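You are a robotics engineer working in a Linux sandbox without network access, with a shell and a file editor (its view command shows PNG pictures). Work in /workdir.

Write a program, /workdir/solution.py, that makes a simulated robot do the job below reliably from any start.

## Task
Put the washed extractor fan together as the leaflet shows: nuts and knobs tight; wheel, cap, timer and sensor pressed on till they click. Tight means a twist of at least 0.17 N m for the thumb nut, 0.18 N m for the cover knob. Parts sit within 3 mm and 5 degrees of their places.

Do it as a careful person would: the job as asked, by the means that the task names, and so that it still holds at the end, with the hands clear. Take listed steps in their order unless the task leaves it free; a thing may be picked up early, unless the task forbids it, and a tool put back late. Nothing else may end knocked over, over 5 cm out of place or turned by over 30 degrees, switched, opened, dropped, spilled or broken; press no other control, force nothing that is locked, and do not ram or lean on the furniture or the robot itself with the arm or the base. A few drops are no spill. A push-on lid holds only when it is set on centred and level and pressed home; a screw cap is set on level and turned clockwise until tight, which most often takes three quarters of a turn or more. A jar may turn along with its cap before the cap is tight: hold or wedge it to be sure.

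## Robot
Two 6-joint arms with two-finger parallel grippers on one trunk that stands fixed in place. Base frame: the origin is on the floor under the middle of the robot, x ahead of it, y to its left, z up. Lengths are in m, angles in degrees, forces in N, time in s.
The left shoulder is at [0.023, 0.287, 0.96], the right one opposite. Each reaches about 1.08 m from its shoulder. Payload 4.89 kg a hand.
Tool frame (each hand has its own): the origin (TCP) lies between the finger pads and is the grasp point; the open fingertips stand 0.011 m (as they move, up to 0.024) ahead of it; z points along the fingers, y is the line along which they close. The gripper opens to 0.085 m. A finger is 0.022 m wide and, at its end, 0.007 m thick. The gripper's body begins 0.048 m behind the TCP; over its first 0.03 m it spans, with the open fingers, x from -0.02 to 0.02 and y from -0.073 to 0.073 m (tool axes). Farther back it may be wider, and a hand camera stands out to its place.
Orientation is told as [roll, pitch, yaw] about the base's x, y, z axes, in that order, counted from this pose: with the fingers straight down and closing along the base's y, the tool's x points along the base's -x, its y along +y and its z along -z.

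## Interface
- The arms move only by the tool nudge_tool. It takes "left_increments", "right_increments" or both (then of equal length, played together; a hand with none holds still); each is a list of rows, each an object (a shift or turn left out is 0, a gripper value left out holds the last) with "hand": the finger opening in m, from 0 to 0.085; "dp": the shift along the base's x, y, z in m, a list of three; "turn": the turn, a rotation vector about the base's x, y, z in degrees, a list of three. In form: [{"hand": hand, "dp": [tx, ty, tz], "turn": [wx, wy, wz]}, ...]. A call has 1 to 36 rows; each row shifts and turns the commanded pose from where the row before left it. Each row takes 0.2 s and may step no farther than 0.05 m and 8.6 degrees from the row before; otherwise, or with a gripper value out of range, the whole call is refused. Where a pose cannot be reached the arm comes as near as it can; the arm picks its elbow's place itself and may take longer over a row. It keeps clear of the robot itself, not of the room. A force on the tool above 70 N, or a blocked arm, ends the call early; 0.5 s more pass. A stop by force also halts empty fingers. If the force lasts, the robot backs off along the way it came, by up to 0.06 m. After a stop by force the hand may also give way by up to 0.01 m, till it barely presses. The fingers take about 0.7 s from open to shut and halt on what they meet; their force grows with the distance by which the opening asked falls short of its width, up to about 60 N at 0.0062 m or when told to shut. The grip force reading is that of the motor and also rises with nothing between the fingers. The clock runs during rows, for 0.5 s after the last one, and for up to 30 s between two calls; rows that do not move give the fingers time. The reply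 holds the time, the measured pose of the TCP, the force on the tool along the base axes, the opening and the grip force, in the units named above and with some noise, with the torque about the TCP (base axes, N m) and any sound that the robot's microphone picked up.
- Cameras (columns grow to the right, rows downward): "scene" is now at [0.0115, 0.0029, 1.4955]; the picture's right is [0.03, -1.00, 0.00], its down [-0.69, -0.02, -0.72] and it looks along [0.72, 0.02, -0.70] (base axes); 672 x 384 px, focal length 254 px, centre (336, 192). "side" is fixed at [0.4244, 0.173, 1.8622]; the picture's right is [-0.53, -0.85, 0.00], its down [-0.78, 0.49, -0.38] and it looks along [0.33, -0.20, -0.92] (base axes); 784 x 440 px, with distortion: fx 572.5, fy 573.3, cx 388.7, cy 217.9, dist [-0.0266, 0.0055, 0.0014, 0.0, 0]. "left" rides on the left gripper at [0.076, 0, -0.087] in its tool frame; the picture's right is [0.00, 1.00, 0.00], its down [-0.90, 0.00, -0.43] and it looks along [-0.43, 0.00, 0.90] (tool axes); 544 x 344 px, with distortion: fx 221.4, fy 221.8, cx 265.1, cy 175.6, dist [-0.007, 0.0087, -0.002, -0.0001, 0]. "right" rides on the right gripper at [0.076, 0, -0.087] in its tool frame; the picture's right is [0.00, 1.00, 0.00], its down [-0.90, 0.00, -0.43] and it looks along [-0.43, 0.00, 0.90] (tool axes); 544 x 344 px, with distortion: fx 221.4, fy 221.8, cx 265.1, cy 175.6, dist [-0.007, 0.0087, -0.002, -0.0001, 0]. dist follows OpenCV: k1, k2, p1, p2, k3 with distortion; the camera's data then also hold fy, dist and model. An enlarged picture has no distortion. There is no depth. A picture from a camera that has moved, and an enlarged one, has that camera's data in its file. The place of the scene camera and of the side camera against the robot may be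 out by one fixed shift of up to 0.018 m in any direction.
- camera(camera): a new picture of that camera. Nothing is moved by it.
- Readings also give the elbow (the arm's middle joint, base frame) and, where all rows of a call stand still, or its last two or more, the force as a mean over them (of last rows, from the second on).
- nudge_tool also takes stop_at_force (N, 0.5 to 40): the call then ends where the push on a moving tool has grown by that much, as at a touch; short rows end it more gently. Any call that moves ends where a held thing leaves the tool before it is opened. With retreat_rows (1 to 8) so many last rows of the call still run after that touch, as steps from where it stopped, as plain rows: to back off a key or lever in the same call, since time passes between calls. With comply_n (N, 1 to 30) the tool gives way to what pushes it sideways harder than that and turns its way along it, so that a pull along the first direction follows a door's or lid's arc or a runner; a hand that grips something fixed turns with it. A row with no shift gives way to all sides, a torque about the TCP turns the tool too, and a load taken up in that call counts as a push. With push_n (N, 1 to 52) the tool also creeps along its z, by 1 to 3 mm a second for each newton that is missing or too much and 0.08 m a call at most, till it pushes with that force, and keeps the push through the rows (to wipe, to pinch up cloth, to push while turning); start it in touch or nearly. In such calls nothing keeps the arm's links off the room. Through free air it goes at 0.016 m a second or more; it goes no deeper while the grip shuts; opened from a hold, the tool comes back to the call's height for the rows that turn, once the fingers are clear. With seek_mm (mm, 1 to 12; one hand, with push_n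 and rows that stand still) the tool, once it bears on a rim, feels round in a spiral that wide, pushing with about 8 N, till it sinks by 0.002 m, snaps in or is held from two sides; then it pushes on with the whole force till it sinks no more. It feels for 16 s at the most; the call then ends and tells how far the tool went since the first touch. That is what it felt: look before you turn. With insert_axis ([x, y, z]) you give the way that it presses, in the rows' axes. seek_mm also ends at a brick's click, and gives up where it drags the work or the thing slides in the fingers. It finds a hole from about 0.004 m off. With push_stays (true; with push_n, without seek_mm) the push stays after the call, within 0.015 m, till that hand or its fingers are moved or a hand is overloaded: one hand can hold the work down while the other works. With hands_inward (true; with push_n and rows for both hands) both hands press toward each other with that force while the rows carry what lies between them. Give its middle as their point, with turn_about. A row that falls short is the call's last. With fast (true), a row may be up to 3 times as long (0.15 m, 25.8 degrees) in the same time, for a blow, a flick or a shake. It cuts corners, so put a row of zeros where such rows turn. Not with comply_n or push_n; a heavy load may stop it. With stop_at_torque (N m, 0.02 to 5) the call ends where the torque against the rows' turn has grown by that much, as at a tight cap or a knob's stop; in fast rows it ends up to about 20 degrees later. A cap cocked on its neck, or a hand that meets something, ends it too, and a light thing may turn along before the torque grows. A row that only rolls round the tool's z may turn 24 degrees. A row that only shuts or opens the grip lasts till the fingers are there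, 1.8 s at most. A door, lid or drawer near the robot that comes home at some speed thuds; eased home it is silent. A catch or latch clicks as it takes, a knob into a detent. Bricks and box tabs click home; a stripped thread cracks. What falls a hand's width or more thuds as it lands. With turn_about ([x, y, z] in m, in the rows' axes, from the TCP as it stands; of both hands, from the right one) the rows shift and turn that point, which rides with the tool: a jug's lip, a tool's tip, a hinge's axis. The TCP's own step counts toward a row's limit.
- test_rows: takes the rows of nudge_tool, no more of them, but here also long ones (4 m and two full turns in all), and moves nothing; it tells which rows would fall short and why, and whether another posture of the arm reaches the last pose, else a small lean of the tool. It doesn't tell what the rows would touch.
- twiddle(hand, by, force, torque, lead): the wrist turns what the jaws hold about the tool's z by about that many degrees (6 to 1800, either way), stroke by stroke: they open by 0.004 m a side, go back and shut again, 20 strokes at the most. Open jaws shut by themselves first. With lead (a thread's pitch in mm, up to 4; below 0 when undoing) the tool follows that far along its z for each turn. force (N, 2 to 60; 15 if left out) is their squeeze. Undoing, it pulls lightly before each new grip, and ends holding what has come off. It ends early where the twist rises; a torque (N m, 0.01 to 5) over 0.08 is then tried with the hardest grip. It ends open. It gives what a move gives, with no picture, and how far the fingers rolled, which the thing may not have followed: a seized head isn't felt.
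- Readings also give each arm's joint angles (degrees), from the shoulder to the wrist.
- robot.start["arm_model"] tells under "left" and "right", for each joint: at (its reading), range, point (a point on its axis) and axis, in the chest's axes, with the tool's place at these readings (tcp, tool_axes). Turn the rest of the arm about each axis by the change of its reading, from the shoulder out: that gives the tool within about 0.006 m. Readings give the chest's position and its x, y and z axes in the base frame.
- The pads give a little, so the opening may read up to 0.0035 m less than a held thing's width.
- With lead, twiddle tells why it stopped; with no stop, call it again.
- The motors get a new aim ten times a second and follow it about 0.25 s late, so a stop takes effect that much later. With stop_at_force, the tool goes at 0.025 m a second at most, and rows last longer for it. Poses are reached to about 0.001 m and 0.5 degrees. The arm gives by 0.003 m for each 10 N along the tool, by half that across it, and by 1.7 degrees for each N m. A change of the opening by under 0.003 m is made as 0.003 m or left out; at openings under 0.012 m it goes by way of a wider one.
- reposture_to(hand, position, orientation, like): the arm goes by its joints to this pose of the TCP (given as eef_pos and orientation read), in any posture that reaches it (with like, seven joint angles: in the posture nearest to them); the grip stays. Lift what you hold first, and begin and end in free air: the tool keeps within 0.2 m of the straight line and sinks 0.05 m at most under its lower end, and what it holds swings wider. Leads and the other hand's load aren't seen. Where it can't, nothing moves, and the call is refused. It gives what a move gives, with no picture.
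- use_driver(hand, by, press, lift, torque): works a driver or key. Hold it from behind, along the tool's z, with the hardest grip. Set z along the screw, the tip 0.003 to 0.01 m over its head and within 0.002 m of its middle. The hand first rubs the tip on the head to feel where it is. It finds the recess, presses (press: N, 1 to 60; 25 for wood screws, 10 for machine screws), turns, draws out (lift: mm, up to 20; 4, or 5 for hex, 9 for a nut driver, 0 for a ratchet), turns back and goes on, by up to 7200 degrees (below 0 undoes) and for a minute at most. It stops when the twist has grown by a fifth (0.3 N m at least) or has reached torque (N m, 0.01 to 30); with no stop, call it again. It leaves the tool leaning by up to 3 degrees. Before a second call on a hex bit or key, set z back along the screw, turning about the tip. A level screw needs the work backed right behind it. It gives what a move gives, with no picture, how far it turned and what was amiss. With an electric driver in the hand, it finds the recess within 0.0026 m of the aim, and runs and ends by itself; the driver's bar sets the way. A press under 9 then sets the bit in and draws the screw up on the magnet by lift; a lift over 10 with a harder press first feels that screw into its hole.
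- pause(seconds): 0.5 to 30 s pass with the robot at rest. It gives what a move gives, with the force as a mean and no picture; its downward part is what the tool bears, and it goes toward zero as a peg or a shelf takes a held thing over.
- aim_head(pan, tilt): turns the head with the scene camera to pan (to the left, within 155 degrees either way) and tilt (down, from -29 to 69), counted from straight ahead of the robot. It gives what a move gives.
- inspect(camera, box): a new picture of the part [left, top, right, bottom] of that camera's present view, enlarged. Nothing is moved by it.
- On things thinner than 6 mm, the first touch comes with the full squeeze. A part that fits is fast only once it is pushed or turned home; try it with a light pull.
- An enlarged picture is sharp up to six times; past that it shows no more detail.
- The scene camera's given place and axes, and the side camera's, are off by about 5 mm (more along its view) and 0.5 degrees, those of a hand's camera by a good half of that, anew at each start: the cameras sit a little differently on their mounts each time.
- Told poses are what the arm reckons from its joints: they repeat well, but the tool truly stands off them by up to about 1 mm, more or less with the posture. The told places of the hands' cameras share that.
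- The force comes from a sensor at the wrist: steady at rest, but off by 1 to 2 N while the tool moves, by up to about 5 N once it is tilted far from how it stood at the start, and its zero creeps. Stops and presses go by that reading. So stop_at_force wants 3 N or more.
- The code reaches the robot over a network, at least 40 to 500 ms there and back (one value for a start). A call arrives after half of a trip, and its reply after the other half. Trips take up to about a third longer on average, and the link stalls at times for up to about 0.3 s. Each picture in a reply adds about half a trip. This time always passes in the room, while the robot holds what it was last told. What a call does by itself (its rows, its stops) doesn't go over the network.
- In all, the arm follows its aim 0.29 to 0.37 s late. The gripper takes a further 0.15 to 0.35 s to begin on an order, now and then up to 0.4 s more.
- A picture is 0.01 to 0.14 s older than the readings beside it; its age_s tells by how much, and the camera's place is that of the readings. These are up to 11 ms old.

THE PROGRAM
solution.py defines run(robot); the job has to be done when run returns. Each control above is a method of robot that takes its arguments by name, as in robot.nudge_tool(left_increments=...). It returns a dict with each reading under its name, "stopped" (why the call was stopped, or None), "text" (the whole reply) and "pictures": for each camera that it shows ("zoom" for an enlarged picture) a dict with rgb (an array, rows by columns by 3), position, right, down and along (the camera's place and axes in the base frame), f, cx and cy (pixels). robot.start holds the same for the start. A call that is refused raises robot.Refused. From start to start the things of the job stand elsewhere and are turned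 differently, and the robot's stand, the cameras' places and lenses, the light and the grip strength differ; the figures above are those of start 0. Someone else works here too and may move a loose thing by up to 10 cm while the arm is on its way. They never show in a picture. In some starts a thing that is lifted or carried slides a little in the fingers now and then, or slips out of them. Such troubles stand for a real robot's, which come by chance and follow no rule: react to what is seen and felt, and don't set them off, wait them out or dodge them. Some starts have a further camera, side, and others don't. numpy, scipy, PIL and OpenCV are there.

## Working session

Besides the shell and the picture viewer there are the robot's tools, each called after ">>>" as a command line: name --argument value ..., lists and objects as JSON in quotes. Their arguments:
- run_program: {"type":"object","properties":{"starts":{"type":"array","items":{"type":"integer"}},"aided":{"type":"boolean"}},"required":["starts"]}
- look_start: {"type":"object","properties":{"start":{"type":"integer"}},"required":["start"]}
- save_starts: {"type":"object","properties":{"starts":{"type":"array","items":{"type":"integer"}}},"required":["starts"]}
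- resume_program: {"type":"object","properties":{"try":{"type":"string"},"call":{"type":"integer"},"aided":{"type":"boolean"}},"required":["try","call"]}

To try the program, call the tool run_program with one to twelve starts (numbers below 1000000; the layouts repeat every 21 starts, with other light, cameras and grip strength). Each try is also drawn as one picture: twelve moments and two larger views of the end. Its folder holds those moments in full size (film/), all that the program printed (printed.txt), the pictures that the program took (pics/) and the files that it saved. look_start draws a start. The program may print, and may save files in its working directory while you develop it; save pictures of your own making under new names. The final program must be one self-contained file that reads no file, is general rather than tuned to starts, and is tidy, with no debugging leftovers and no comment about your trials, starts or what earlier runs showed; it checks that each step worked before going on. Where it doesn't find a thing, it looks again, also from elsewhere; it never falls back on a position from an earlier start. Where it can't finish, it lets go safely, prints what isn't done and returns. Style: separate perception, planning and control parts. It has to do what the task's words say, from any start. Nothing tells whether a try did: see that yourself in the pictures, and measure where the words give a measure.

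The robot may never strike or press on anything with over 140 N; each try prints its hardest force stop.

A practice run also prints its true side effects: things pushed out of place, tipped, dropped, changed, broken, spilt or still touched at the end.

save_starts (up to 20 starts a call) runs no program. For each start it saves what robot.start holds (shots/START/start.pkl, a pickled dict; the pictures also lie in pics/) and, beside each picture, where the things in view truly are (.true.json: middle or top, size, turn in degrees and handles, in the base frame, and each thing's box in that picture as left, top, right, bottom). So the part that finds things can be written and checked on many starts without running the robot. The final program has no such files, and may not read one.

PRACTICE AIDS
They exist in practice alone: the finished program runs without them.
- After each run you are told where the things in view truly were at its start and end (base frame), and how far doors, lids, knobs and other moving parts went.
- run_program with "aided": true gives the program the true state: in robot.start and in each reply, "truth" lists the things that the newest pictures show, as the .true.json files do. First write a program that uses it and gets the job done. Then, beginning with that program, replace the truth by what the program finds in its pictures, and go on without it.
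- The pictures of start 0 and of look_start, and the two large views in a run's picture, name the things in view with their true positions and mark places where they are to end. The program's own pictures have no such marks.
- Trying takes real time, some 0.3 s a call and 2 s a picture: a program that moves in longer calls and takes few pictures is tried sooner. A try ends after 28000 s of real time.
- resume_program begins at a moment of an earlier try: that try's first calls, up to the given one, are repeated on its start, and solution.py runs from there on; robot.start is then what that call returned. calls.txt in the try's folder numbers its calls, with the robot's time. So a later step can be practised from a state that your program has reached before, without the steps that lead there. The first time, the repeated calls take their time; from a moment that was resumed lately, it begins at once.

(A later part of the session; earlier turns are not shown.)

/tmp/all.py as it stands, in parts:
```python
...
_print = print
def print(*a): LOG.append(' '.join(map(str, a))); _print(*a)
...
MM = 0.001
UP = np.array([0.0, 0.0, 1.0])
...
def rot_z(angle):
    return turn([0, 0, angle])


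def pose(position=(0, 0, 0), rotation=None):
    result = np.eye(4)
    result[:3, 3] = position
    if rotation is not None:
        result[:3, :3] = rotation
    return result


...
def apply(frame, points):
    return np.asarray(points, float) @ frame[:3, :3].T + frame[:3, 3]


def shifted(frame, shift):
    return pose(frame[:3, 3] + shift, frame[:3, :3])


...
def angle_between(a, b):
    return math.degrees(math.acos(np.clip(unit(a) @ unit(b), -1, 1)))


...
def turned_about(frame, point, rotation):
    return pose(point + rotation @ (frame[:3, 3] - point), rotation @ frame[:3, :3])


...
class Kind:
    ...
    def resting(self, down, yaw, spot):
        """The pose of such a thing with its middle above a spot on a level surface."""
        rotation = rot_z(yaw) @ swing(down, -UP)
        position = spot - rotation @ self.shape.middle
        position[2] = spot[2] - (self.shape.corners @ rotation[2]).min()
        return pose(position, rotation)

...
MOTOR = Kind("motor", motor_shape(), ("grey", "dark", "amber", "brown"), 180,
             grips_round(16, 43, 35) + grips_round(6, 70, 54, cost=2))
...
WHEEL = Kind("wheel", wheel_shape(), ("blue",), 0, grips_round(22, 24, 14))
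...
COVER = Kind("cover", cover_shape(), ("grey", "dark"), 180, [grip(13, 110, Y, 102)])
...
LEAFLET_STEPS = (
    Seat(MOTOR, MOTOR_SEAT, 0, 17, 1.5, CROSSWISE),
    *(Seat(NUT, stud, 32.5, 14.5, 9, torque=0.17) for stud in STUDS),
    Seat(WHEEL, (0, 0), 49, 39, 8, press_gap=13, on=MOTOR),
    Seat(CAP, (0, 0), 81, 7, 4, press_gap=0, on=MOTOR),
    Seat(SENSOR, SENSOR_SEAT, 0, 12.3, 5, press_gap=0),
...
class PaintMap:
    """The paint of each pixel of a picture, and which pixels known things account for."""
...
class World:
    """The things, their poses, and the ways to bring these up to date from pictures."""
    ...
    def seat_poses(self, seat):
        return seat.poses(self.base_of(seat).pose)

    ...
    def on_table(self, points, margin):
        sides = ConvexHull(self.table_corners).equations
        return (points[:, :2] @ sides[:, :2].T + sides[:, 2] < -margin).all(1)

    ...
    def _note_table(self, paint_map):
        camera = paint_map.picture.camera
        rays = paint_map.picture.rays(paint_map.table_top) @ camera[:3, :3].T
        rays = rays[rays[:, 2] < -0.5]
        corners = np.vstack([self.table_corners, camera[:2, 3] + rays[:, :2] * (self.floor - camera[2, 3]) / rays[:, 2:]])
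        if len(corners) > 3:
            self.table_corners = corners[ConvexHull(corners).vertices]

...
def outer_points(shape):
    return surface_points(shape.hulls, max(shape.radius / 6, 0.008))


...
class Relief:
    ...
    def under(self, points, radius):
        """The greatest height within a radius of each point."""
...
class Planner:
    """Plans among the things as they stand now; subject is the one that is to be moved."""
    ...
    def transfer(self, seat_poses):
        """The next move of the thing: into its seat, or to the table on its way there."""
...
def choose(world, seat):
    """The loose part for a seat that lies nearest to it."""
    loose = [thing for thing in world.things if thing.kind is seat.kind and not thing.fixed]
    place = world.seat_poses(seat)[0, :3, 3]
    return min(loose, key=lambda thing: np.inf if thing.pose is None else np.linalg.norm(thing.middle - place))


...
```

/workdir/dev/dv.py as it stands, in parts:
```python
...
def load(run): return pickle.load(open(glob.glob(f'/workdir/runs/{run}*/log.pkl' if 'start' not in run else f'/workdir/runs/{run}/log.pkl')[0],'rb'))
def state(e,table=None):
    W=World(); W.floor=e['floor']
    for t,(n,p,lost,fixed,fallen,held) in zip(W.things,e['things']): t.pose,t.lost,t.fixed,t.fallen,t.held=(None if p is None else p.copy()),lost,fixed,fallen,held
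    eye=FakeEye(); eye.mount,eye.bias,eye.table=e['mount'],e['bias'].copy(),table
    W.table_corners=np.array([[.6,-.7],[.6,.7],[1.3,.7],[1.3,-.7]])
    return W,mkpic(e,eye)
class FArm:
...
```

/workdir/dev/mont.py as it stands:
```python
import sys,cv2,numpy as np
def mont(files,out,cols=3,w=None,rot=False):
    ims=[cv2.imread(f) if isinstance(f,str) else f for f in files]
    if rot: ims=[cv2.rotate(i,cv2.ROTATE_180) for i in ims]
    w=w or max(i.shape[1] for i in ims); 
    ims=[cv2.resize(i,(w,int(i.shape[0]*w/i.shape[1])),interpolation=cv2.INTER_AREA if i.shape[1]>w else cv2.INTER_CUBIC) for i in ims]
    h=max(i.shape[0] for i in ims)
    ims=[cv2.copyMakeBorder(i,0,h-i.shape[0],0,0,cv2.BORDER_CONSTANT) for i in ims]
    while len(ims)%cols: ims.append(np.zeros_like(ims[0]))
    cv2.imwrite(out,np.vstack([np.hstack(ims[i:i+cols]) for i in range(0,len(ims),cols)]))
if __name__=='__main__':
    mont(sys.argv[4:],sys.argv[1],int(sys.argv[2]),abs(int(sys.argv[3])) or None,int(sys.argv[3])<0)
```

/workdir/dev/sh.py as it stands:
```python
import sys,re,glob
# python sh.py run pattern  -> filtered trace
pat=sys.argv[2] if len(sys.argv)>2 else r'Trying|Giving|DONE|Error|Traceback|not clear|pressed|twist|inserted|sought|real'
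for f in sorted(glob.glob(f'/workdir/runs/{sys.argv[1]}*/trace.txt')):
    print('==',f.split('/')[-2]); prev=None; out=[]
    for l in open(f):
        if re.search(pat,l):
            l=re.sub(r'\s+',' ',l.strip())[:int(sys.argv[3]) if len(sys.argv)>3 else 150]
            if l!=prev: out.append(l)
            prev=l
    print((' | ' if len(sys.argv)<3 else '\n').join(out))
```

>>> run_program --starts '[13,14,15,16,17,18,19,0,1,2,3,5]' --aided true

```text
start 13: the program ran to its end; ended at 1970 s after 680 calls; force stops 0; side effects: fan filter on the floor; picture: runs/027_start13/film.png
truly, at the start (base frame, m): fan motor middle [0.95, -0.077, 0.784], turned 159.0 degrees; filter cassette middle [0.658, -0.094, 0.765], turned 59.0 degrees; fan cover middle [0.819, 0.425, 0.798], turned 163.0 degrees; thumb nut middle [0.605, -0.024, 0.746], turned 23.0 degrees; thumb nut middle [0.708, -0.321, 0.746], turned 165.0 degrees; blower wheel middle [0.899, -0.317, 0.756], turned -128.0 degrees; shaft cap middle [0.73, -0.169, 0.746], turned -108.0 degrees; timer module middle [0.899, 0.141, 0.753], turned -169.0 degrees; humidity sensor middle [0.876, -0.165, 0.749], turned -82.0 degrees; cover knob middle [0.728, 0.258, 0.75], turned 180.0 degrees; cover knob middle [0.633, 0.108, 0.75], turned -52.0 degrees
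truly, at the end (base frame, m): fan motor middle [0.764, 0.116, 0.808], turned 90.0 degrees; filter cassette middle [0.456, 0.094, 0.007], turned -3.0 degrees; fan cover middle [0.819, 0.425, 0.798], turned 163.0 degrees; thumb nut middle [0.807, 0.116, 0.803], turned 17.0 degrees; thumb nut middle [0.723, 0.116, 0.803], turned 156.0 degrees; blower wheel middle [0.764, 0.116, 0.829], turned -98.0 degrees; shaft cap middle [0.764, 0.116, 0.851], turned -93.0 degrees; timer module middle [0.815, 0.04, 0.781], turned 90.0 degrees; humidity sensor middle [0.817, 0.178, 0.781], turned -104.0 degrees; cover knob middle [0.728, 0.258, 0.75], turned 180.0 degrees; cover knob middle [0.633, 0.108, 0.75], turned -52.0 degrees
Trying again: something slipped from the left hand
Trying again: something slipped from the right hand
Trying again: the filter is nowhere to be seen
Trying again: the filter is nowhere to be seen
Trying again: the filter is nowhere to be seen
Trying again: the filter is nowhere to be seen
Giving up: the filter is nowhere to be seen. Not fitted: filter, cover, knob, knob.
real 1590 cpu 166

start 14: the program ran to its end; ended at 1435 s after 475 calls; force stops 0; side effects: none; picture: runs/027_start14/film.png
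truly, at the start (base frame, m): fan motor middle [0.749, -0.333, 0.784], turned 59.0 degrees; filter cassette middle [0.738, -0.515, 0.765], turned 44.0 degrees; fan cover middle [0.792, 0.238, 0.798], turned -13.0 degrees; thumb nut middle [0.916, -0.278, 0.746], turned 150.0 degrees; thumb nut middle [0.617, -0.353, 0.746], turned 45.0 degrees; blower wheel middle [0.915, -0.432, 0.756], turned 6.0 degrees; shaft cap middle [0.572, -0.296, 0.746], turned -107.0 degrees; timer module middle [0.619, -0.172, 0.753], turned -49.0 degrees; humidity sensor middle [0.654, -0.063, 0.749], turned -134.0 degrees; cover knob middle [0.673, 0.088, 0.75], turned -38.0 degrees; cover knob middle [0.604, -0.1, 0.75], turned -172.0 degrees
truly, at the end (base frame, m): fan motor middle [0.765, -0.084, 0.808], turned 90.0 degrees; filter cassette middle [0.727, -0.152, 0.789], turned 90.0 degrees; fan cover middle [0.765, -0.099, 0.822], turned -90.0 degrees; thumb nut middle [0.807, -0.084, 0.803], turned 134.0 degrees; thumb nut middle [0.723, -0.084, 0.803], turned 22.0 degrees; blower wheel middle [0.765, -0.084, 0.829], turned 37.0 degrees; shaft cap middle [0.765, -0.084, 0.851], turned -92.0 degrees; timer module middle [0.815, -0.16, 0.781], turned -89.0 degrees; humidity sensor middle [0.817, -0.022, 0.781], turned 42.0 degrees; cover knob middle [0.765, -0.008, 0.873], turned -76.0 degrees; cover knob middle [0.765, -0.192, 0.873], turned 135.0 degrees
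real 1206 cpu 58

start 15: the program ran to its end; ended at 452 s after 162 calls; force stops 0; side effects: none; picture: runs/027_start15/film.png
truly, at the start (base frame, m): fan motor middle [0.737, -0.53, 0.784], turned -92.0 degrees; filter cassette middle [0.787, -0.458, 0.765], turned -42.0 degrees; fan cover middle [0.867, 0.264, 0.798], turned 107.0 degrees; thumb nut middle [0.721, -0.227, 0.746], turned -54.0 degrees; thumb nut middle [0.748, -0.113, 0.746], turned 69.0 degrees; blower wheel middle [0.939, -0.435, 0.756], turned 7.0 degrees; shaft cap middle [0.858, -0.495, 0.746], turned 123.0 degrees; timer module middle [0.836, -0.3, 0.753], turned 2.0 degrees; humidity sensor middle [0.893, -0.254, 0.749], turned 92.0 degrees; cover knob middle [0.763, 0.098, 0.75], turned 119.0 degrees; cover knob middle [0.718, 0.23, 0.75], turned -36.0 degrees
truly, at the end (base frame, m): fan motor middle [0.865, -0.084, 0.808], turned -90.0 degrees; filter cassette middle [0.787, -0.458, 0.765], turned -42.0 degrees; fan cover middle [0.867, 0.264, 0.798], turned 107.0 degrees; thumb nut middle [0.757, -0.162, 0.753], turned 36.0 degrees; thumb nut middle [0.907, -0.084, 0.803], turned 39.0 degrees; blower wheel middle [0.939, -0.435, 0.756], turned 7.0 degrees; shaft cap middle [0.858, -0.495, 0.746], turned 123.0 degrees; timer module middle [0.836, -0.3, 0.753], turned 2.0 degrees; humidity sensor middle [0.893, -0.254, 0.749], turned 92.0 degrees; cover knob middle [0.763, 0.098, 0.75], turned 119.0 degrees; cover knob middle [0.718, 0.23, 0.75], turned -36.0 degrees
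Trying again: something slipped from the right hand
Trying again: there is no room for the fingers round the thumb nut
Trying again: there is no room for the fingers round the thumb nut
Trying again: there is no room for the fingers round the thumb nut
Trying again: there is no room for the fingers round the thumb nut
Giving up: there is no room for the fingers round the thumb nut. Not fitted: thumb nut, wheel, cap, sensor, timer, filter, cover, knob, knob.
real 468 cpu 28

start 16: the program ran to its end; ended at 1264 s after 450 calls; force stops 0; side effects: none; picture: runs/027_start16/film.png
truly, at the start (base frame, m): fan motor middle [0.901, -0.175, 0.784], turned -58.0 degrees; filter cassette middle [0.861, -0.363, 0.765], turned -104.0 degrees; fan cover middle [0.888, 0.283, 0.798], turned 165.0 degrees; thumb nut middle [0.645, -0.322, 0.746], turned -2.0 degrees; thumb nut middle [0.786, -0.227, 0.746], turned 163.0 degrees; blower wheel middle [0.717, -0.544, 0.756], turned 128.0 degrees; shaft cap middle [0.61, -0.16, 0.746], turned -83.0 degrees; timer module middle [0.781, -0.381, 0.753], turned -151.0 degrees; humidity sensor middle [0.716, -0.236, 0.749], turned 3.0 degrees; cover knob middle [0.676, 0.187, 0.75], turned -119.0 degrees; cover knob middle [0.946, -0.025, 0.75], turned 18.0 degrees
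truly, at the end (base frame, m): fan motor middle [0.766, -0.034, 0.808], turned -91.0 degrees; filter cassette middle [0.728, -0.102, 0.789], turned -90.0 degrees; fan cover middle [0.766, -0.05, 0.822], turned 90.0 degrees; thumb nut middle [0.723, -0.034, 0.803], turned 3.0 degrees; thumb nut middle [0.807, -0.034, 0.803], turned 162.0 degrees; blower wheel middle [0.766, -0.034, 0.829], turned 158.0 degrees; shaft cap middle [0.766, -0.034, 0.851], turned -84.0 degrees; timer module middle [0.815, -0.11, 0.781], turned -90.0 degrees; humidity sensor middle [0.817, 0.028, 0.781], turned -149.0 degrees; cover knob middle [0.765, 0.042, 0.873], turned -130.0 degrees; cover knob middle [0.765, -0.142, 0.873], turned -51.0 degrees
real 1059 cpu 49

start 17: the program ran to its end; ended at 714 s after 220 calls; force stops 0; side effects: none; picture: runs/027_start17/film.png
truly, at the start (base frame, m): fan motor middle [0.933, 0.017, 0.784], turned 86.0 degrees; filter cassette middle [0.599, -0.233, 0.765], turned 38.0 degrees; fan cover middle [0.774, 0.297, 0.798], turned 94.0 degrees; thumb nut middle [0.871, -0.285, 0.746], turned -156.0 degrees; thumb nut middle [0.884, -0.204, 0.746], turned 140.0 degrees; blower wheel middle [0.738, -0.21, 0.756], turned -25.0 degrees; shaft cap middle [0.669, -0.006, 0.746], turned 151.0 degrees; timer module middle [0.691, -0.442, 0.753], turned 111.0 degrees; humidity sensor middle [0.799, -0.33, 0.749], turned 12.0 degrees; cover knob middle [0.638, 0.306, 0.75], turned -139.0 degrees; cover knob middle [0.607, 0.156, 0.75], turned -50.0 degrees
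truly, at the end (base frame, m): fan motor middle [0.765, 0.016, 0.808], turned 90.0 degrees; filter cassette middle [0.599, -0.233, 0.765], turned 38.0 degrees; fan cover middle [0.774, 0.297, 0.798], turned 94.0 degrees; thumb nut middle [0.723, 0.016, 0.803], turned -168.0 degrees; thumb nut middle [0.807, 0.016, 0.803], turned 131.0 degrees; blower wheel middle [0.765, 0.016, 0.829], turned 5.0 degrees; shaft cap middle [0.669, -0.006, 0.746], turned 151.0 degrees; timer module middle [0.691, -0.442, 0.753], turned 111.0 degrees; humidity sensor middle [0.799, -0.33, 0.749], turned 12.0 degrees; cover knob middle [0.638, 0.306, 0.75], turned -139.0 degrees; cover knob middle [0.607, 0.156, 0.75], turned -50.0 degrees
Trying again: there is no room for the fingers round the cap
Trying again: there is no room for the fingers round the cap
Trying again: there is no room for the fingers round the cap
Trying again: there is no room for the fingers round the cap
Trying again: there is no room for the fingers round the cap
Giving up: there is no room for the fingers round the cap. Not fitted: cap, sensor, timer, filter, cover, knob, knob.
real 626 cpu 33

start 18: the program ran to its end; ended at 1540 s after 484 calls; force stops 0; side effects: none; picture: runs/027_start18/film.png
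truly, at the start (base frame, m): fan motor middle [0.75, -0.116, 0.784], turned -74.0 degrees; filter cassette middle [0.644, -0.069, 0.765], turned 85.0 degrees; fan cover middle [0.804, 0.478, 0.798], turned -5.0 degrees; thumb nut middle [0.671, -0.349, 0.746], turned -70.0 degrees; thumb nut middle [0.77, -0.046, 0.746], turned 100.0 degrees; blower wheel middle [0.968, 0.077, 0.756], turned -111.0 degrees; shaft cap middle [0.883, -0.278, 0.746], turned -142.0 degrees; timer module middle [0.905, -0.208, 0.753], turned 34.0 degrees; humidity sensor middle [0.632, -0.254, 0.749], turned -152.0 degrees; cover knob middle [0.63, 0.083, 0.75], turned 161.0 degrees; cover knob middle [0.668, 0.277, 0.75], turned -83.0 degrees
truly, at the end (base frame, m): fan motor middle [0.765, 0.115, 0.808], turned -90.0 degrees; filter cassette middle [0.727, 0.048, 0.789], turned 90.0 degrees; fan cover middle [0.765, 0.1, 0.822], turned -90.0 degrees; thumb nut middle [0.723, 0.116, 0.803], turned -77.0 degrees; thumb nut middle [0.807, 0.116, 0.803], turned 27.0 degrees; blower wheel middle [0.765, 0.115, 0.829], turned -66.0 degrees; shaft cap middle [0.765, 0.115, 0.851], turned -113.0 degrees; timer module middle [0.815, 0.04, 0.781], turned -90.0 degrees; humidity sensor middle [0.817, 0.178, 0.781], turned 75.0 degrees; cover knob middle [0.765, 0.008, 0.873], turned 121.0 degrees; cover knob middle [0.765, 0.192, 0.873], turned -82.0 degrees
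real 1230 cpu 61

start 19: the program ran to its end; ended at 1618 s after 569 calls; force stops 0; side effects: none; picture: runs/027_start19/film.png
truly, at the start (base frame, m): fan motor middle [0.895, -0.093, 0.784], turned -24.0 degrees; filter cassette middle [0.61, -0.133, 0.765], turned 177.0 degrees; fan cover middle [0.775, 0.416, 0.798], turned -91.0 degrees; thumb nut middle [0.747, -0.234, 0.746], turned -123.0 degrees; thumb nut middle [0.669, -0.061, 0.746], turned -32.0 degrees; blower wheel middle [0.908, -0.294, 0.756], turned 164.0 degrees; shaft cap middle [0.626, -0.364, 0.746], turned 68.0 degrees; timer module middle [0.624, 0.009, 0.753], turned 53.0 degrees; humidity sensor middle [0.616, -0.218, 0.749], turned 6.0 degrees; cover knob middle [0.645, 0.078, 0.75], turned 144.0 degrees; cover knob middle [0.617, 0.136, 0.75], turned -60.0 degrees
truly, at the end (base frame, m): fan motor middle [0.765, 0.116, 0.808], turned -89.0 degrees; filter cassette middle [0.727, 0.048, 0.789], turned -90.0 degrees; fan cover middle [0.765, 0.1, 0.822], turned 90.0 degrees; thumb nut middle [0.723, 0.116, 0.803], turned -141.0 degrees; thumb nut middle [0.807, 0.116, 0.803], turned -46.0 degrees; blower wheel middle [0.765, 0.116, 0.829], turned -165.0 degrees; shaft cap middle [0.765, 0.116, 0.851], turned 113.0 degrees; timer module middle [0.815, 0.04, 0.781], turned -89.0 degrees; humidity sensor middle [0.817, 0.178, 0.781], turned -74.0 degrees; cover knob middle [0.765, 0.008, 0.873], turned 130.0 degrees; cover knob middle [0.765, 0.192, 0.873], turned -78.0 degrees
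Trying again: something slipped from the right hand
Trying again: something slipped from the right hand
Trying again: the cover is not where it was
real 1314 cpu 106

start 0: the program ran to its end; ended at 1286 s after 455 calls; force stops 0; side effects: none; picture: runs/027_start0/film.png
truly, at the start (base frame, m): fan motor middle [0.851, -0.19, 0.784], turned -162.0 degrees; filter cassette middle [0.786, -0.395, 0.765], turned -123.0 degrees; fan cover middle [0.875, 0.325, 0.798], turned 43.0 degrees; thumb nut middle [0.777, -0.188, 0.746], turned 57.0 degrees; thumb nut middle [0.909, -0.283, 0.746], turned -103.0 degrees; blower wheel middle [0.651, -0.225, 0.756], turned 5.0 degrees; shaft cap middle [0.809, -0.313, 0.746], turned -147.0 degrees; timer module middle [0.662, -0.13, 0.753], turned 66.0 degrees; humidity sensor middle [0.669, -0.359, 0.749], turned 5.0 degrees; cover knob middle [0.688, 0.341, 0.75], turned -52.0 degrees; cover knob middle [0.703, 0.245, 0.75], turned 160.0 degrees
truly, at the end (base frame, m): fan motor middle [0.814, 0.016, 0.808], turned -90.0 degrees; filter cassette middle [0.777, -0.052, 0.789], turned -90.0 degrees; fan cover middle [0.814, 0.0, 0.822], turned -90.0 degrees; thumb nut middle [0.857, 0.016, 0.803], turned 49.0 degrees; thumb nut middle [0.773, 0.016, 0.803], turned -133.0 degrees; blower wheel middle [0.814, 0.016, 0.829], turned 35.0 degrees; shaft cap middle [0.814, 0.016, 0.851], turned -132.0 degrees; timer module middle [0.865, -0.06, 0.781], turned 90.0 degrees; humidity sensor middle [0.867, 0.078, 0.781], turned -105.0 degrees; cover knob middle [0.815, -0.092, 0.873], turned -95.0 degrees; cover knob middle [0.815, 0.092, 0.873], turned 133.0 degrees
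real 1100 cpu 48

start 1: the program ran to its end; ended at 1443 s after 487 calls; force stops 0; side effects: none; picture: runs/027_start1/film.png
truly, at the start (base frame, m): fan motor middle [0.948, 0.047, 0.784], turned -117.0 degrees; filter cassette middle [0.683, -0.37, 0.765], turned 132.0 degrees; fan cover middle [0.847, 0.339, 0.798], turned -25.0 degrees; thumb nut middle [0.668, 0.207, 0.746], turned 142.0 degrees; thumb nut middle [0.87, -0.114, 0.746], turned -167.0 degrees; blower wheel middle [0.81, -0.319, 0.756], turned -163.0 degrees; shaft cap middle [0.858, -0.16, 0.746], turned -10.0 degrees; timer module middle [0.727, -0.133, 0.753], turned 127.0 degrees; humidity sensor middle [0.668, 0.092, 0.749], turned -133.0 degrees; cover knob middle [0.637, 0.295, 0.75], turned 157.0 degrees; cover knob middle [0.673, 0.399, 0.75], turned -2.0 degrees
truly, at the end (base frame, m): fan motor middle [0.815, 0.066, 0.808], turned -89.0 degrees; filter cassette middle [0.777, -0.002, 0.789], turned -91.0 degrees; fan cover middle [0.815, 0.051, 0.822], turned -90.0 degrees; thumb nut middle [0.773, 0.066, 0.803], turned 94.0 degrees; thumb nut middle [0.857, 0.066, 0.803], turned -149.0 degrees; blower wheel middle [0.815, 0.066, 0.829], turned -132.0 degrees; shaft cap middle [0.815, 0.066, 0.851], turned 6.0 degrees; timer module middle [0.865, -0.01, 0.781], turned 90.0 degrees; humidity sensor middle [0.867, 0.128, 0.781], turned -59.0 degrees; cover knob middle [0.815, 0.142, 0.873], turned 137.0 degrees; cover knob middle [0.815, -0.042, 0.873], turned -68.0 degrees
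Trying again: the timer is not where it was
real 1175 cpu 67

start 2: the program ran to its end; ended at 1546 s after 493 calls; force stops 0; side effects: none; picture: runs/027_start2/film.png
truly, at the start (base frame, m): fan motor middle [0.769, -0.154, 0.784], turned -31.0 degrees; filter cassette middle [0.679, -0.157, 0.765], turned -148.0 degrees; fan cover middle [0.843, 0.292, 0.798], turned -171.0 degrees; thumb nut middle [0.623, -0.209, 0.746], turned 51.0 degrees; thumb nut middle [0.855, -0.15, 0.746], turned 41.0 degrees; blower wheel middle [0.899, -0.285, 0.756], turned -18.0 degrees; shaft cap middle [0.658, -0.1, 0.746], turned -152.0 degrees; timer module middle [0.634, 0.031, 0.753], turned 165.0 degrees; humidity sensor middle [0.642, -0.38, 0.749], turned -166.0 degrees; cover knob middle [0.635, 0.218, 0.75], turned -166.0 degrees; cover knob middle [0.642, 0.315, 0.75], turned -82.0 degrees
truly, at the end (base frame, m): fan motor middle [0.765, 0.066, 0.808], turned -90.0 degrees; filter cassette middle [0.728, -0.002, 0.789], turned -90.0 degrees; fan cover middle [0.765, 0.05, 0.822], turned 90.0 degrees; thumb nut middle [0.723, 0.066, 0.803], turned 37.0 degrees; thumb nut middle [0.807, 0.066, 0.803], turned 28.0 degrees; blower wheel middle [0.765, 0.066, 0.829], turned 12.0 degrees; shaft cap middle [0.765, 0.066, 0.851], turned -107.0 degrees; timer module middle [0.815, -0.01, 0.781], turned -89.0 degrees; humidity sensor middle [0.817, 0.128, 0.781], turned 77.0 degrees; cover knob middle [0.765, 0.142, 0.873], turned 157.0 degrees; cover knob middle [0.765, -0.042, 0.873], turned -137.0 degrees
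Trying again: the sensor is not where it was
real 1246 cpu 59

start 3: the program ran to its end; ended at 1430 s after 439 calls; force stops 0; side effects: none; picture: runs/027_start3/film.png
truly, at the start (base frame, m): fan motor middle [0.939, -0.2, 0.784], turned 68.0 degrees; filter cassette middle [0.745, -0.253, 0.765], turned -126.0 degrees; fan cover middle [0.779, 0.287, 0.798], turned 134.0 degrees; thumb nut middle [0.93, -0.395, 0.746], turned -75.0 degrees; thumb nut middle [0.629, -0.279, 0.746], turned -5.0 degrees; blower wheel middle [0.931, -0.052, 0.756], turned 155.0 degrees; shaft cap middle [0.652, -0.497, 0.746], turned 90.0 degrees; timer module middle [0.74, -0.326, 0.753], turned 161.0 degrees; humidity sensor middle [0.658, -0.084, 0.749], turned 0.0 degrees; cover knob middle [0.624, -0.035, 0.75], turned 137.0 degrees; cover knob middle [0.603, 0.306, 0.75], turned -24.0 degrees
truly, at the end (base frame, m): fan motor middle [0.765, -0.034, 0.808], turned 90.0 degrees; filter cassette middle [0.745, -0.253, 0.765], turned -126.0 degrees; fan cover middle [0.779, 0.287, 0.798], turned 134.0 degrees; thumb nut middle [0.723, -0.034, 0.803], turned -131.0 degrees; thumb nut middle [0.807, -0.034, 0.803], turned -15.0 degrees; blower wheel middle [0.765, -0.034, 0.829], turned 178.0 degrees; shaft cap middle [0.765, -0.034, 0.851], turned -136.0 degrees; timer module middle [0.74, -0.326, 0.753], turned 161.0 degrees; humidity sensor middle [0.658, -0.084, 0.749], turned 0.0 degrees; cover knob middle [0.624, -0.035, 0.75], turned 137.0 degrees; cover knob middle [0.603, 0.306, 0.75], turned -24.0 degrees
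Trying again: something slipped from the right hand
Trying again: the thumb nut is not where it was
Trying again: something slipped from the right hand
Trying again: the sensor does not hold still
Trying again: the sensor does not hold still
Trying again: the sensor does not hold still
Trying again: the sensor does not hold still
Trying again: the sensor does not hold still
Giving up: the sensor does not hold still. Not fitted: sensor, timer, filter, cover, knob, knob.
real 1170 cpu 179

start 5: the program ran to its end; ended at 1409 s after 465 calls; force stops 0; side effects: none; picture: runs/027_start5/film.png
truly, at the start (base frame, m): fan motor middle [0.895, -0.27, 0.784], turned 20.0 degrees; filter cassette middle [0.812, -0.408, 0.765], turned 11.0 degrees; fan cover middle [0.844, 0.222, 0.798], turned -4.0 degrees; thumb nut middle [0.701, -0.011, 0.746], turned -59.0 degrees; thumb nut middle [0.674, -0.331, 0.746], turned 120.0 degrees; blower wheel middle [0.848, -0.516, 0.756], turned -167.0 degrees; shaft cap middle [0.873, -0.362, 0.746], turned 26.0 degrees; timer module middle [0.811, -0.214, 0.753], turned 143.0 degrees; humidity sensor middle [0.966, -0.094, 0.749], turned -153.0 degrees; cover knob middle [0.682, 0.106, 0.75], turned -33.0 degrees; cover knob middle [0.668, 0.227, 0.75], turned 96.0 degrees
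truly, at the end (base frame, m): fan motor middle [0.815, -0.034, 0.808], turned 90.0 degrees; filter cassette middle [0.777, -0.102, 0.789], turned 90.0 degrees; fan cover middle [0.814, -0.05, 0.822], turned -90.0 degrees; thumb nut middle [0.857, -0.034, 0.803], turned -77.0 degrees; thumb nut middle [0.773, -0.034, 0.803], turned 119.0 degrees; blower wheel middle [0.815, -0.034, 0.829], turned -137.0 degrees; shaft cap middle [0.815, -0.034, 0.851], turned -19.0 degrees; timer module middle [0.865, -0.11, 0.781], turned -91.0 degrees; humidity sensor middle [0.867, 0.028, 0.781], turned -79.0 degrees; cover knob middle [0.815, 0.042, 0.873], turned -55.0 degrees; cover knob middle [0.815, -0.142, 0.873], turned 37.0 degrees
real 1255 cpu 58
```

```bash
cd /workdir/dev; python sh.py 027_start13 'plan filter|left the|examine|suspects|held filter' 200 | awk '!/examine/ || ++n<=1' | head -9; python sh.py 027_start3 'plan sensor|measure sensor|left the|confirm sensor' 150 | head -14; python sh.py 027_start15 'left the|examine' 170 | head -3; for k in 19 3; do python sh.py 027_start$k 'left the|examine' 170 | awk '/left the/{n=0} n++<2' | head -8; done; for k in 10 12; do python sh.py 022_start$k 'left the|examine' 170 | awk '/left the/{n=0} n++<2' | head -8; done
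```

```text
== 027_start13
[65] left 825.40 39 [ 0.712 -0.1422 0.8949] [ 20.6 42.7 -127.8] F [ 0.5 1.4 -1.1] T -0.02 gap 7.30 heard: thud stopped in row 28: the held thing left the tool
[68] suspects timer [[0.75, -0.429, 0.745]]
[71] suspects timer [[0.75, -0.422, 0.762]]
[71] examine timer [ 0.7505 -0.4204 0.7568] down [-0.0027 -0.0025 1. ] low -1.23 support 0.83 share 0.75 evidence 303.01
[78] suspects timer [[0.721, -0.353, 0.745]]
[81] suspects timer [[0.721, -0.35, 0.759]]
[88] suspects timer [[0.774, -0.157, 0.745]]
[91] suspects timer [[0.772, -0.162, 0.744]]
== 027_start3
[26] right 168.80 16 [ 0.9012 -0.164 0.8746] [ 0. 0. 13.2] F [0.4 0.1 0. ] T 0.02 gap 0.00 stopped in row 6: the held thing left the tool
[38] confirm sensor score 0.89 shown 1.00 support 0.65 share 0.66 moved [3.59 0.61]
[61] right 709.60 17 [ 0.9208 -0.0519 0.8926] [-0.1 -9.9 29.4] F [ 0.2 -0.8 0.7] T 0.03 gap 0.00 heard: thud stopped in row 8: the held thing left the
[77] plan sensor right cost 7.81 gap 28.00 grasp [ 0. 0. 0. -0.94] to [ 0.6415 -0.2447 0.749 ] [ 0. 0. 0. 60.] False
[78] confirm sensor score 0.90 shown 1.00 support 0.85 share 0.65 moved [ 1.47 -2.05]
[79] measure sensor support 0.92 share 0.65 moved [-0.28 -0.08] turn 0.50
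[79] plan sensor left cost 7.82 gap 28.00 grasp [0. 0. 0. 0.06] to [ 0.6556 -0.2136 0.749 ] [ 0. 0. 0. -75.] False
[80] confirm sensor score 0.92 shown 1.00 support 0.81 share 0.65 moved [-0.22 -0.08]
[81] measure sensor support 0.92 share 0.65 moved [-0.44 -0.09] turn 0.19
[81] plan sensor right cost 7.81 gap 28.00 grasp [0. 0. 0. 0.05] to [ 0.6415 -0.2447 0.749 ] [ 0. 0. 0. 60.] False
[82] confirm sensor score 0.90 shown 1.00 support 0.84 share 0.65 moved [0.87 0.27]
[83] measure sensor support 0.92 share 0.65 moved [-0.42 -0.07] turn -0.38
[83] plan sensor left cost 7.82 gap 28.00 grasp [0. 0. 0. 0.22] to [ 0.6556 -0.2136 0.749 ] [ 0. 0. 0. -75.] False
== 027_start15
[39] right 406.40 14 [ 0.8178 -0.0897 0.8528] [-0.2 0.2 14.5] F [-0.3 0.5 0.4] T 0.02 gap 0.00 stopped in row 10: the held thing left the tool
[45] examine thumb nut [ 0.7574 -0.1611 0.7527] down [0.9317 0.3629 0.0172] low 0.30 support 0.77 share 0.68 evidence 176.12
== 027_start19
[65] examine sensor [0.8173 0.177 0.7822] down [-0.0176 -0.0147 -0.9997] low 25.02 support 0.83 share 0.54 evidence 336.68
[68] right 874.30 35 [ 0.6393 -0.0141 0.84 ] [ 24.4 -27.6 95.5] F [ 1.5 0.5 -0.5] T 0.13 gap 0.00 stopped in row 11: the held thing left the tool
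[74] examine timer [ 0.5755 -0.0242 0.7563] down [-0.0025 -0.0063 1. ] low -1.73 support 0.78 share 0.76 evidence 285.81
[97] right 1095.30 24 [ 0.6896 -0.0899 0.9242] [ 0.1 0.2 46.1] F [ 0. -0.2 0.7] T -0.02 gap 0.00 stopped in row 8: the held thing left the tool
[103] examine timer [ 0.7046 -0.0824 0.7531] down [ 0.0234 0.9997 -0.0078] low -0.45 support 0.81 share 0.85 evidence 323.42
== 027_start3
[26] right 168.80 16 [ 0.9012 -0.164 0.8746] [ 0. 0. 13.2] F [0.4 0.1 0. ] T 0.02 gap 0.00 stopped in row 6: the held thing left the tool
[32] examine motor [ 0.95 -0.1957 0.7847] down [-0.0008 -0.0029 -1. ] low 0.66 support 0.76 share 0.65 evidence 555.05
[61] right 709.60 17 [ 0.9208 -0.0519 0.8926] [-0.1 -9.9 29.4] F [ 0.2 -0.8 0.7] T 0.03 gap 0.00 heard: thud stopped in row 8: the held thing left the tool
[67] examine wheel [ 0.9375 -0.0449 0.7561] down [-0.0055 -0.0014 -1. ] low -0.11 support 0.85 share 0.80 evidence 544.55
== 022_start10
[26] right 159.50 20 [ 0.8875 -0.1373 0.8522] [ 0.2 -0.2 -4.4] F [ 0. 0.7 -0.5] T -0.01 gap 0.00 stopped in row 7: the held thing left the tool
[32] examine motor [ 0.9376 -0.1998 0.7846] down [ 0.0005 -0.0039 -1. ] low 0.47 support 0.65 share 0.65 evidence 392.04
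[35] right 224.80 19 [ 0.8834 -0.132 0.8501] [ 0.1 -0.1 -1.1] F [-0.1 -0.2 0.2] T -0.01 gap 0.00 stopped in row 6: the held thing left the tool
[41] examine motor [ 0.9324 -0.197 0.7845] down [-0.0041 -0.0021 -1. ] low 0.40 support 0.70 share 0.66 evidence 463.22
[74] right 888.80 41 [ 0.6783 -0.3015 0.8418] [ 32. -19.4 -39.5] F [-0.1 0.5 0.8] T -0.08 gap 0.00 stopped in row 26: the held thing left the tool
[80] examine sensor [ 0.73 -0.2614 0.7495] down [ 1. 0.0002 -0.0025] low 0.49 support 0.52 share 0.65 evidence 118.92
== 022_start12
[49] left 776.40 3 [0.7656 0.016 0.8761] [ -0.1 -0.1 -46. ] F [-0.4 0.4 -0.4] T 0.01 gap 10.60 stopped in row 3: the held thing left the tool
[81] left 1098.90 26 [0.804 0.2003 1.0183] [ 0. -0.1 -84.5] F [-0.1 0.6 -0.2] T 0.02 gap 0.00 heard: thud stops so far: 1, the hardest at 70 N stopped in row 12: the held
```

```bash
cd /workdir/dev; python sh.py 027_start13 'plan (filter|timer)|left the|examine|held (filter|timer)|Trying|inserted|DONE timer|not found' 190 | awk '/examine/{if(p)next;p=1;print;next}{p=0;print}' | sed -n '3,32p'; echo; python sh.py 022_start12 '.' 200 | grep -B7 -A5 '776.40'; python sh.py 022_start12 '.' 200 | grep -A6 '1098.90'
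```

```text
[32] inserted to 6.57 off [-0.11 0.03]
[39] inserted to 6.56 off [0.84 0.19]
[47] inserted to 1.13 off [0.68 0.16]
[52] inserted to 1.30 off [ 0.33 -0.01]
[61] inserted to 2.90 off [0.21 0.29]
[62] plan timer left cost 7.82 gap 46.00 grasp [0. 0. 0. 9.92] to [ 0.7927 -0.0973 0.753 ] [ 0. 0. 0. -45.] False
[64] plan timer left cost 8.45 gap 46.00 grasp [-29.44 -5.78 0. -78.89] to [ 0.68 -0.21 0.74] [ 30. -51.96 0. -150. ] False
[65] left 825.40 39 [ 0.712 -0.1422 0.8949] [ 20.6 42.7 -127.8] F [ 0.5 1.4 -1.1] T -0.02 gap 7.30 heard: thud stopped in row 28: the held thing left the tool
Trying again: something slipped from the left hand
[71] examine timer [ 0.7505 -0.4204 0.7568] down [-0.0027 -0.0025 1. ] low -1.23 support 0.83 share 0.75 evidence 303.01
[71] plan timer right cost 13.70 gap 46.00 grasp [-44.78 -4.45 0. -84.54] to [ 0.738 -0.35 0.753] [ 0. 45.14 0. -0. ] False
[73] plan timer right cost 13.70 gap 46.00 grasp [-44.74 -4.79 0. -84.1 ] to [ 0.738 -0.35 0.753] [-0. 45.14 0. 0. ] False
[75] held timer [-0.18 -0.15 0.01 -0.02 -0.32 0.09] support 0.78 share 0.42 | free [-0.26 -0.19 0.37 -0.04 0.74 0.17] 0.88
[81] examine timer [ 0.7197 -0.3502 0.7539] down [-0.0057 1. 0.0032] low 0.79 support 0.80 share 0.84 evidence 318.73
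[81] plan timer right cost 7.83 gap 46.00 grasp [ 0.25 -45. 0. -0.14] to [ 0.77 -0.16 0.74] [ 31.95 31.95 0. -45. ] False
[83] plan timer right cost 7.83 gap 46.00 grasp [ -0. -45. 0. -0.47] to [ 0.77 -0.16 0.74] [ 31.95 31.95 0. -45. ] False
[85] held timer [ 0.13 -0.05 0.08 0.09 0.47 -0.22] support 0.90 share 0.67 | free [-0.76 -0.16 3.06 0.07 5.68 -0.31] 0.82
[91] examine timer [ 0.7702 -0.1595 0.7588] down [ 0.0042 -0.0072 -1. ] low 0.59 support 0.73 share 0.95 evidence 299.89
[91] plan timer right cost 0.61 gap 36.00 grasp [ 0.29 0.29 0. 45.07] to [0.8157 0.0391 0.764 ] [ 0.24 0. 0. 90.16] True
[93] plan timer right cost 0.62 gap 36.00 grasp [ 0.29 0.3 0. 45.93] to [0.8157 0.0391 0.764 ] [ 0.24 0. 0. 90.16] True
[95] held timer [-0.04 -0.17 -0.02 -0.03 0.03 0.14] support 0.87 share 0.73 | free [ 0.2 -0.16 -0.34 -0.03 -0.29 0.11] 0.87
[95] inserted to 8.78 off [-0.14 -0.24]
[96] DONE timer 0.90 1080.60
[96] plan filter right cost 0.57 gap 70.00 grasp [ 0. 0. 0. 58.88] to [0.7277 0.0468 0.764 ] [ 0. 0. 0. 90.16] True
[98] plan filter right cost 0.57 gap 70.00 grasp [ 0. 0. 0. 58.65] to [0.7277 0.0468 0.764 ] [ 0. 0. 0. 90.16] True
[99] right 1096.40 22 [0.7144 0.0203 0.9477] [ 0. 0. 84.3] F [ 0.5 -0.5 0.4] T -0.01 gap 11.20 heard: thud stopped in row 13: the held thing left the tool
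Trying again: something slipped from the right hand
[105] examine filter [ 0.5681 -0.1023 0.8121] down [-0.0611 0.9884 0.1388] low 38.60 support 0.34 share 0.75 evidence -56.82
Trying again: the filter is nowhere to be seen
[145] examine filter [0.8099 0.0847 0.7743] down [-0.0396 0.0483 -0.998 ] low 7.64 support 0.30 share 0.20 evidence -27.39

[49] right 749.20 24 {'stop_at_force': 6} [0.7652 0.016 0.8524] [-0.1 0.5 29.5] F [ 0.8 -0.3 0.6] T 0.01 gap 22.10 stopped in row 24:
[49] inserted to 0.94 off [-0.22 -0.24]
[49] left 769.10 10 {'stop_at_force': 4} [0.7658 0.0157 0.8705] [ -0.2 -0.3 -45.7] F [-0.5 -0.4 1. ] T 0.03 gap 13.20 stopped in row 8:
[49] left 770.80 3 {'push_n': 18} [0.766 0.0157 0.8702] [ 0.1 -0.4 -45.7] F [-3.8 1.2 18. ] T 0.04 gap 13.50
[49] left 772.50 3 {'push_n': 32} [0.766 0.0157 0.87 ] [ 0.3 -0.6 -45.7] F [-4.8 2.5 30.5] T 0.04 gap 13.50
[49] left 774.90 3 {'push_n': 43} [0.7655 0.0157 0.8691] [ 0.3 -0.6 -46. ] F [-10.7 4.8 41.9] T 0.04 gap 12.90 heard: snap
[49] pressed to 0.10 True
[49] left 776.40 3 [0.7656 0.016 0.8761] [ -0.1 -0.1 -46. ] F [-0.4 0.4 -0.4] T 0.01 gap 10.60 stopped in row 3: the held thing left the tool
Trying again: something slipped from the left hand
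[49] left 783.80 10 {'stop_at_force': 4} [0.7655 0.0158 0.8694] [ 0.1 0.2 -45.6] F [-0.1 0.2 0.9] T 0.03 gap 13.20 stopped in row 9:
[49] left 785.60 3 {'push_n': 18} [0.7655 0.0158 0.8693] [ 0.4 0. -45.6] F [-4.4 2. 18.4] T 0.02 gap 13.20
[49] pressed to 0.30 True
[50] align [0.06 0.17] support 0.78 evidence 191.67 bias [0.2219 0.3983 0.2 ]
[81] left 1098.90 26 [0.804 0.2003 1.0183] [ 0. -0.1 -84.5] F [-0.1 0.6 -0.2] T 0.02 gap 0.00 heard: thud stops so far: 1, the hardest at 70 N stopped in row 12: the held thing left the tool
Trying again: something slipped from the left hand
[81] left 1106.30 31 [0.8043 0.2006 0.9806] [ -0.2 -0.1 113.6] F [ 0.1 0.7 -0.3] T 0.04 gap 0.00 stops so far: 1, the hardest at 70 N
[82] left 1112.40 22 [0.8041 0.2006 0.9808] [-0.1 -0.1 -6.7] F [ 0.2 -0.2 0.2] T 0.02 gap 0.00 stops so far: 1, the hardest at 70 N
[83] left 1118.30 21 [0.8038 0.2006 0.9791] [ 0.1 0. -126.6] F [-0.9 0.1 -0.1] T 0.02 gap 0.00 stops so far: 1, the hardest at 70 N
[84] confirm knob score 0.20 shown 1.00 support 0.77 share 0.66 moved [-0.37 -0.45]
[84] not found knob 0.00
```

```bash
cd /workdir/dev; cat > mkworlds.py <<'E'
from dv import *
import dv; dv.TRACE=0
out={}
for k in range(20):
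    f=(glob.glob(f'/workdir/runs/027_start{k}/log.pkl')+glob.glob(f'/workdir/runs/022_start{k}/log.pkl'))[0]
    L=pickle.load(open(f,'rb')); W,_=state(L[24]); W.table_corners=np.zeros((0,2))
    for e in L[:10]: W._note_table(PaintMap(state(e)[1]))
    out[k]=([t.pose for t in W.things],W.table_corners); dv._print(k,[t.kind.name for t in W.things if t.lost],W.table_corners.min(0),end=';')
pickle.dump(out,open('worlds.pkl','wb'))
E
python mkworlds.py; cat > mc.py <<'E'
from dv import *
import dv,collections; dv.TRACE=0
WORLDS=pickle.load(open('/workdir/dev/worlds.pkl','rb')); ARMS=[FArm(h) for h in('left','right')]
def world_at(k,step):
    W=World(); poses,W.table_corners=WORLDS[k]
    for t,p in zip(W.things,poses): t.pose,t.lost=p.copy(),False
    W.plate.fixed=True
    for seat in LEAFLET_STEPS[:step]:
        t=choose(W,seat); t.pose,t.fixed=W.seat_poses(seat)[0],True
    return W,choose(W,LEAFLET_STEPS[step]),LEAFLET_STEPS[step]
def chain(W,th,seat):
    o=''
    for n in range(6):
        try: tr=Planner(W,ARMS,th).transfer(W.seat_poses(seat))
        except Setback as e: return o+' FAIL '+str(e)[:14]
        a,b=th.pose@tr.grasp,tr.goal@tr.grasp
        o+=f' {tr.arm.side[0]}{angle_between(a[:3,2],-UP):.0f}/{angle_between(b[:3,2],-UP):.0f}:{tr.cost:.1f}'+('t' if tr.gap<tr.width+.008 else '')
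        th.pose=tr.goal
        if tr.seats: return o
    return o+' FAIL loop'
def free(W,th,P,margin):
    pts=apply(P,outer_points(th.kind.shape)); R=Planner(W,ARMS,th).others
    return (R.under(pts,margin)<W.floor+MM).all() and W.on_table(pts,0.005).all()
def place(W,th,rng,mode,seat):
    R=Planner(W,ARMS,th).others; m=th.middle; home=W.seat_poses(seat)[0,:3,3]
    for _ in range(200):
        if mode=='move':
            a=rng.uniform(0,6.283); P=shifted(th.pose,rng.uniform(.05,.1)*np.array([np.cos(a),np.sin(a),0])); P=turned_about(P,P[:3,3],rot_z(rng.uniform(-90,90))); margin=0.004
        else:
            c=m+rng.uniform()*(home-m)+rng.normal(size=3)*0.05; c[2]=W.floor; st=th.kind.stances
            down=st[0] if th.kind in (MOTOR,WHEEL,COVER) else st[[0,-1,rng.integers(1,len(st)-1)][rng.choice(3,p=[.3,.2,.5])]]
            P=th.kind.resting(down,rng.uniform(0,360),c); margin=0.001
        pts=apply(P,outer_points(th.kind.shape))
        if (R.under(pts,margin)<W.floor+MM).all() and W.on_table(pts,0.003).all(): return P
if __name__=='__main__':
    mode=sys.argv[1]; t0=time.time(); n=f=0
    for i in range(int(sys.argv[2]),int(sys.argv[3])):
        rng=np.random.default_rng(i); k,step=(i//11,i%11) if mode=='base' else (i%20,rng.integers(11))
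        W,th,seat=world_at(k,step)
        if mode!='base':
            P=place(W,th,rng,mode,seat)
            if P is None: continue
            th.pose=P
        m,dn=th.middle,-th.pose[2,2]; o=chain(W,th,seat); n+=1
        if 'FAIL' in o or len(sys.argv)>4: f+='FAIL' in o; dv._print(i,k,th.kind.name,m[:2],(m-W.plate.pose[:3,3])[:2],f'{dn:.0f}',o,flush=True)
    dv._print(mode,n,'fails',f,f'{time.time()-t0:.0f}s')
E
(timeout 550 python mc.py move 0 250 > /tmp/m1.txt 2>&1 &); timeout 500 python mc.py fall 0 150 > /tmp/m2.txt 2>&1; sleep 20; cat /tmp/m1.txt /tmp/m2.txt
```

```text
0 [] [ 0.618 -0.656];1 [] [ 0.62  -0.595];2 [] [ 0.569 -0.598];3 [] [ 0.568 -0.701];4 [] [ 0.619 -0.613];5 [] [ 0.621 -0.701];6 [] [ 0.569 -0.649];7 [] [ 0.566 -0.706];8 [] [ 0.572 -0.606];9 [] [ 0.563 -0.599];10 [] [ 0.572 -0.648];11 [] [ 0.57  -0.661];12 [] [ 0.563 -0.664];13 [] [ 0.571 -0.553];14 [] [ 0.571 -0.748];15 [] [ 0.663 -0.749];16 [] [ 0.571 -0.701];17 [] [ 0.569 -0.649];18 [] [ 0.566 -0.552];19 [] [ 0.569 -0.548];25 5 sensor [ 1.025 -0.081] [ 0.21  -0.031] -0  FAIL there is no ro
135 15 sensor [ 0.796 -0.252] [-0.069 -0.153] -0  r0/0:7.7 r0/0:7.6 r0/0:7.6 r0/0:7.6 r0/0:7.6 r0/0:7.6 FAIL loop
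136 16 knob [0.999 0.   ] [0.234 0.05 ] -1  FAIL there is no ro
156 16 knob [ 1.004 -0.022] [0.239 0.028] -1  FAIL there is no ro
175 15 cover [0.916 0.308] [0.05  0.407] -1  FAIL no way was fou
204 4 cover [0.972 0.298] [0.157 0.249] -1  FAIL there is no ro
233 13 thumb nut [0.661 0.043] [-0.105 -0.056] -1  FAIL there is no ro
move 250 fails 7 357s
9 9 cap [ 0.661 -0.072] [-0.103 -0.123] -0  FAIL there is no ro
95 15 cap [ 0.97  -0.113] [ 0.105 -0.014] 1  FAIL there is no ro
104 4 filter [ 0.794 -0.091] [-0.021 -0.141] -0  FAIL there is no ro
121 1 thumb nut [0.712 0.028] [-0.103 -0.022] -0  FAIL there is no ro
135 15 sensor [ 0.892 -0.25 ] [ 0.026 -0.151] -1  r45/52:18.9 r10/5:8.0 r0/0:7.6 r0/0:7.6 r0/0:7.6 r0/0:7.6 FAIL loop
fall 150 fails 5 399s
```

```bash
cd /workdir/dev; (timeout 550 python mc.py base 0 110 v > /tmp/m1.txt 2>&1 &); timeout 500 python mc.py base 110 220 v > /tmp/m2.txt 2>&1; sleep 10; cat /tmp/m1.txt /tmp/m2.txt | awk '/FAIL|base|t$|t /||/:([3-6]\.|9\.|[12][0-9]\.)/' | grep -E 'FAIL|base|[0-9]t|:([3-6]\.|9\.|[12][0-9]\.)' | sed 's/  */ /g' | cut -c1-130; python - <<'E'
from dv import *
l=FArm('left').linkage; print(l.span,l.hand,l.wrist,l.offset,l.base)
E
```

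```text
49 4 sensor [ 1.025 -0.074] [ 0.21 -0.123] -0 r30/30:10.3 r45/45:7.9 l0/0:0.5
50 4 timer [0.677 0.063] [-0.138 0.014] -0 r30/60:10.5 r0/0:0.9
60 5 sensor [ 0.966 -0.088] [ 0.151 -0.038] -0 r10/10:8.8 r45/45:9.9 l10/10:2.5
82 7 sensor [ 0.881 -0.196] [ 0.116 -0.146] -0 r30/60:9.5 r0/0:0.5
86 7 knob [0.752 0.085] [-0.014 0.136] -1 FAIL there is no ro
97 8 knob [0.68 0.202] [-0.085 0.151] -1 l10/10:3.2
104 9 sensor [ 0.613 -0.068] [-0.151 -0.119] -0 r45/45:9.4 l0/0:2.3
base 110 fails 1 116s
152 13 knob [0.725 0.254] [-0.04 0.155] -1 l10/10:3.3
159 14 sensor [ 0.653 -0.064] [-0.112 0.037] -0 l45/45:9.7 r0/0:0.5
170 15 sensor [ 0.894 -0.25 ] [ 0.029 -0.15 ] -0 r0/0:7.8 r0/0:7.6 r0/0:7.6 r0/0:7.6 r0/0:7.6 r0/0:7.6 FAIL loop
173 15 cover [0.865 0.265] [0. 0.365] -1 FAIL no way was fou
186 16 knob [ 0.949 -0.024] [0.184 0.026] -1 r20/20:4.2
187 17 motor [0.938 0.015] [0.173 0.016] -1 l20/20:3.9
191 17 cap [ 0.668 -0.007] [-0.097 -0.007] -1 FAIL there is no ro
201 18 wheel [0.969 0.072] [ 0.205 -0.028] -1 l20/20:3.9
215 19 timer [0.628 0.007] [-0.138 -0.092] -0 r30/60:10.0 r0/0:0.6
219 19 knob [0.645 0.081] [-0.121 -0.018] -1 l10/10:3.7
base 110 fails 3 136s
0.8171070230124273 0.24204928 0.10000986999999997 -0.13394438 [0.06 0.42 0.96]
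```

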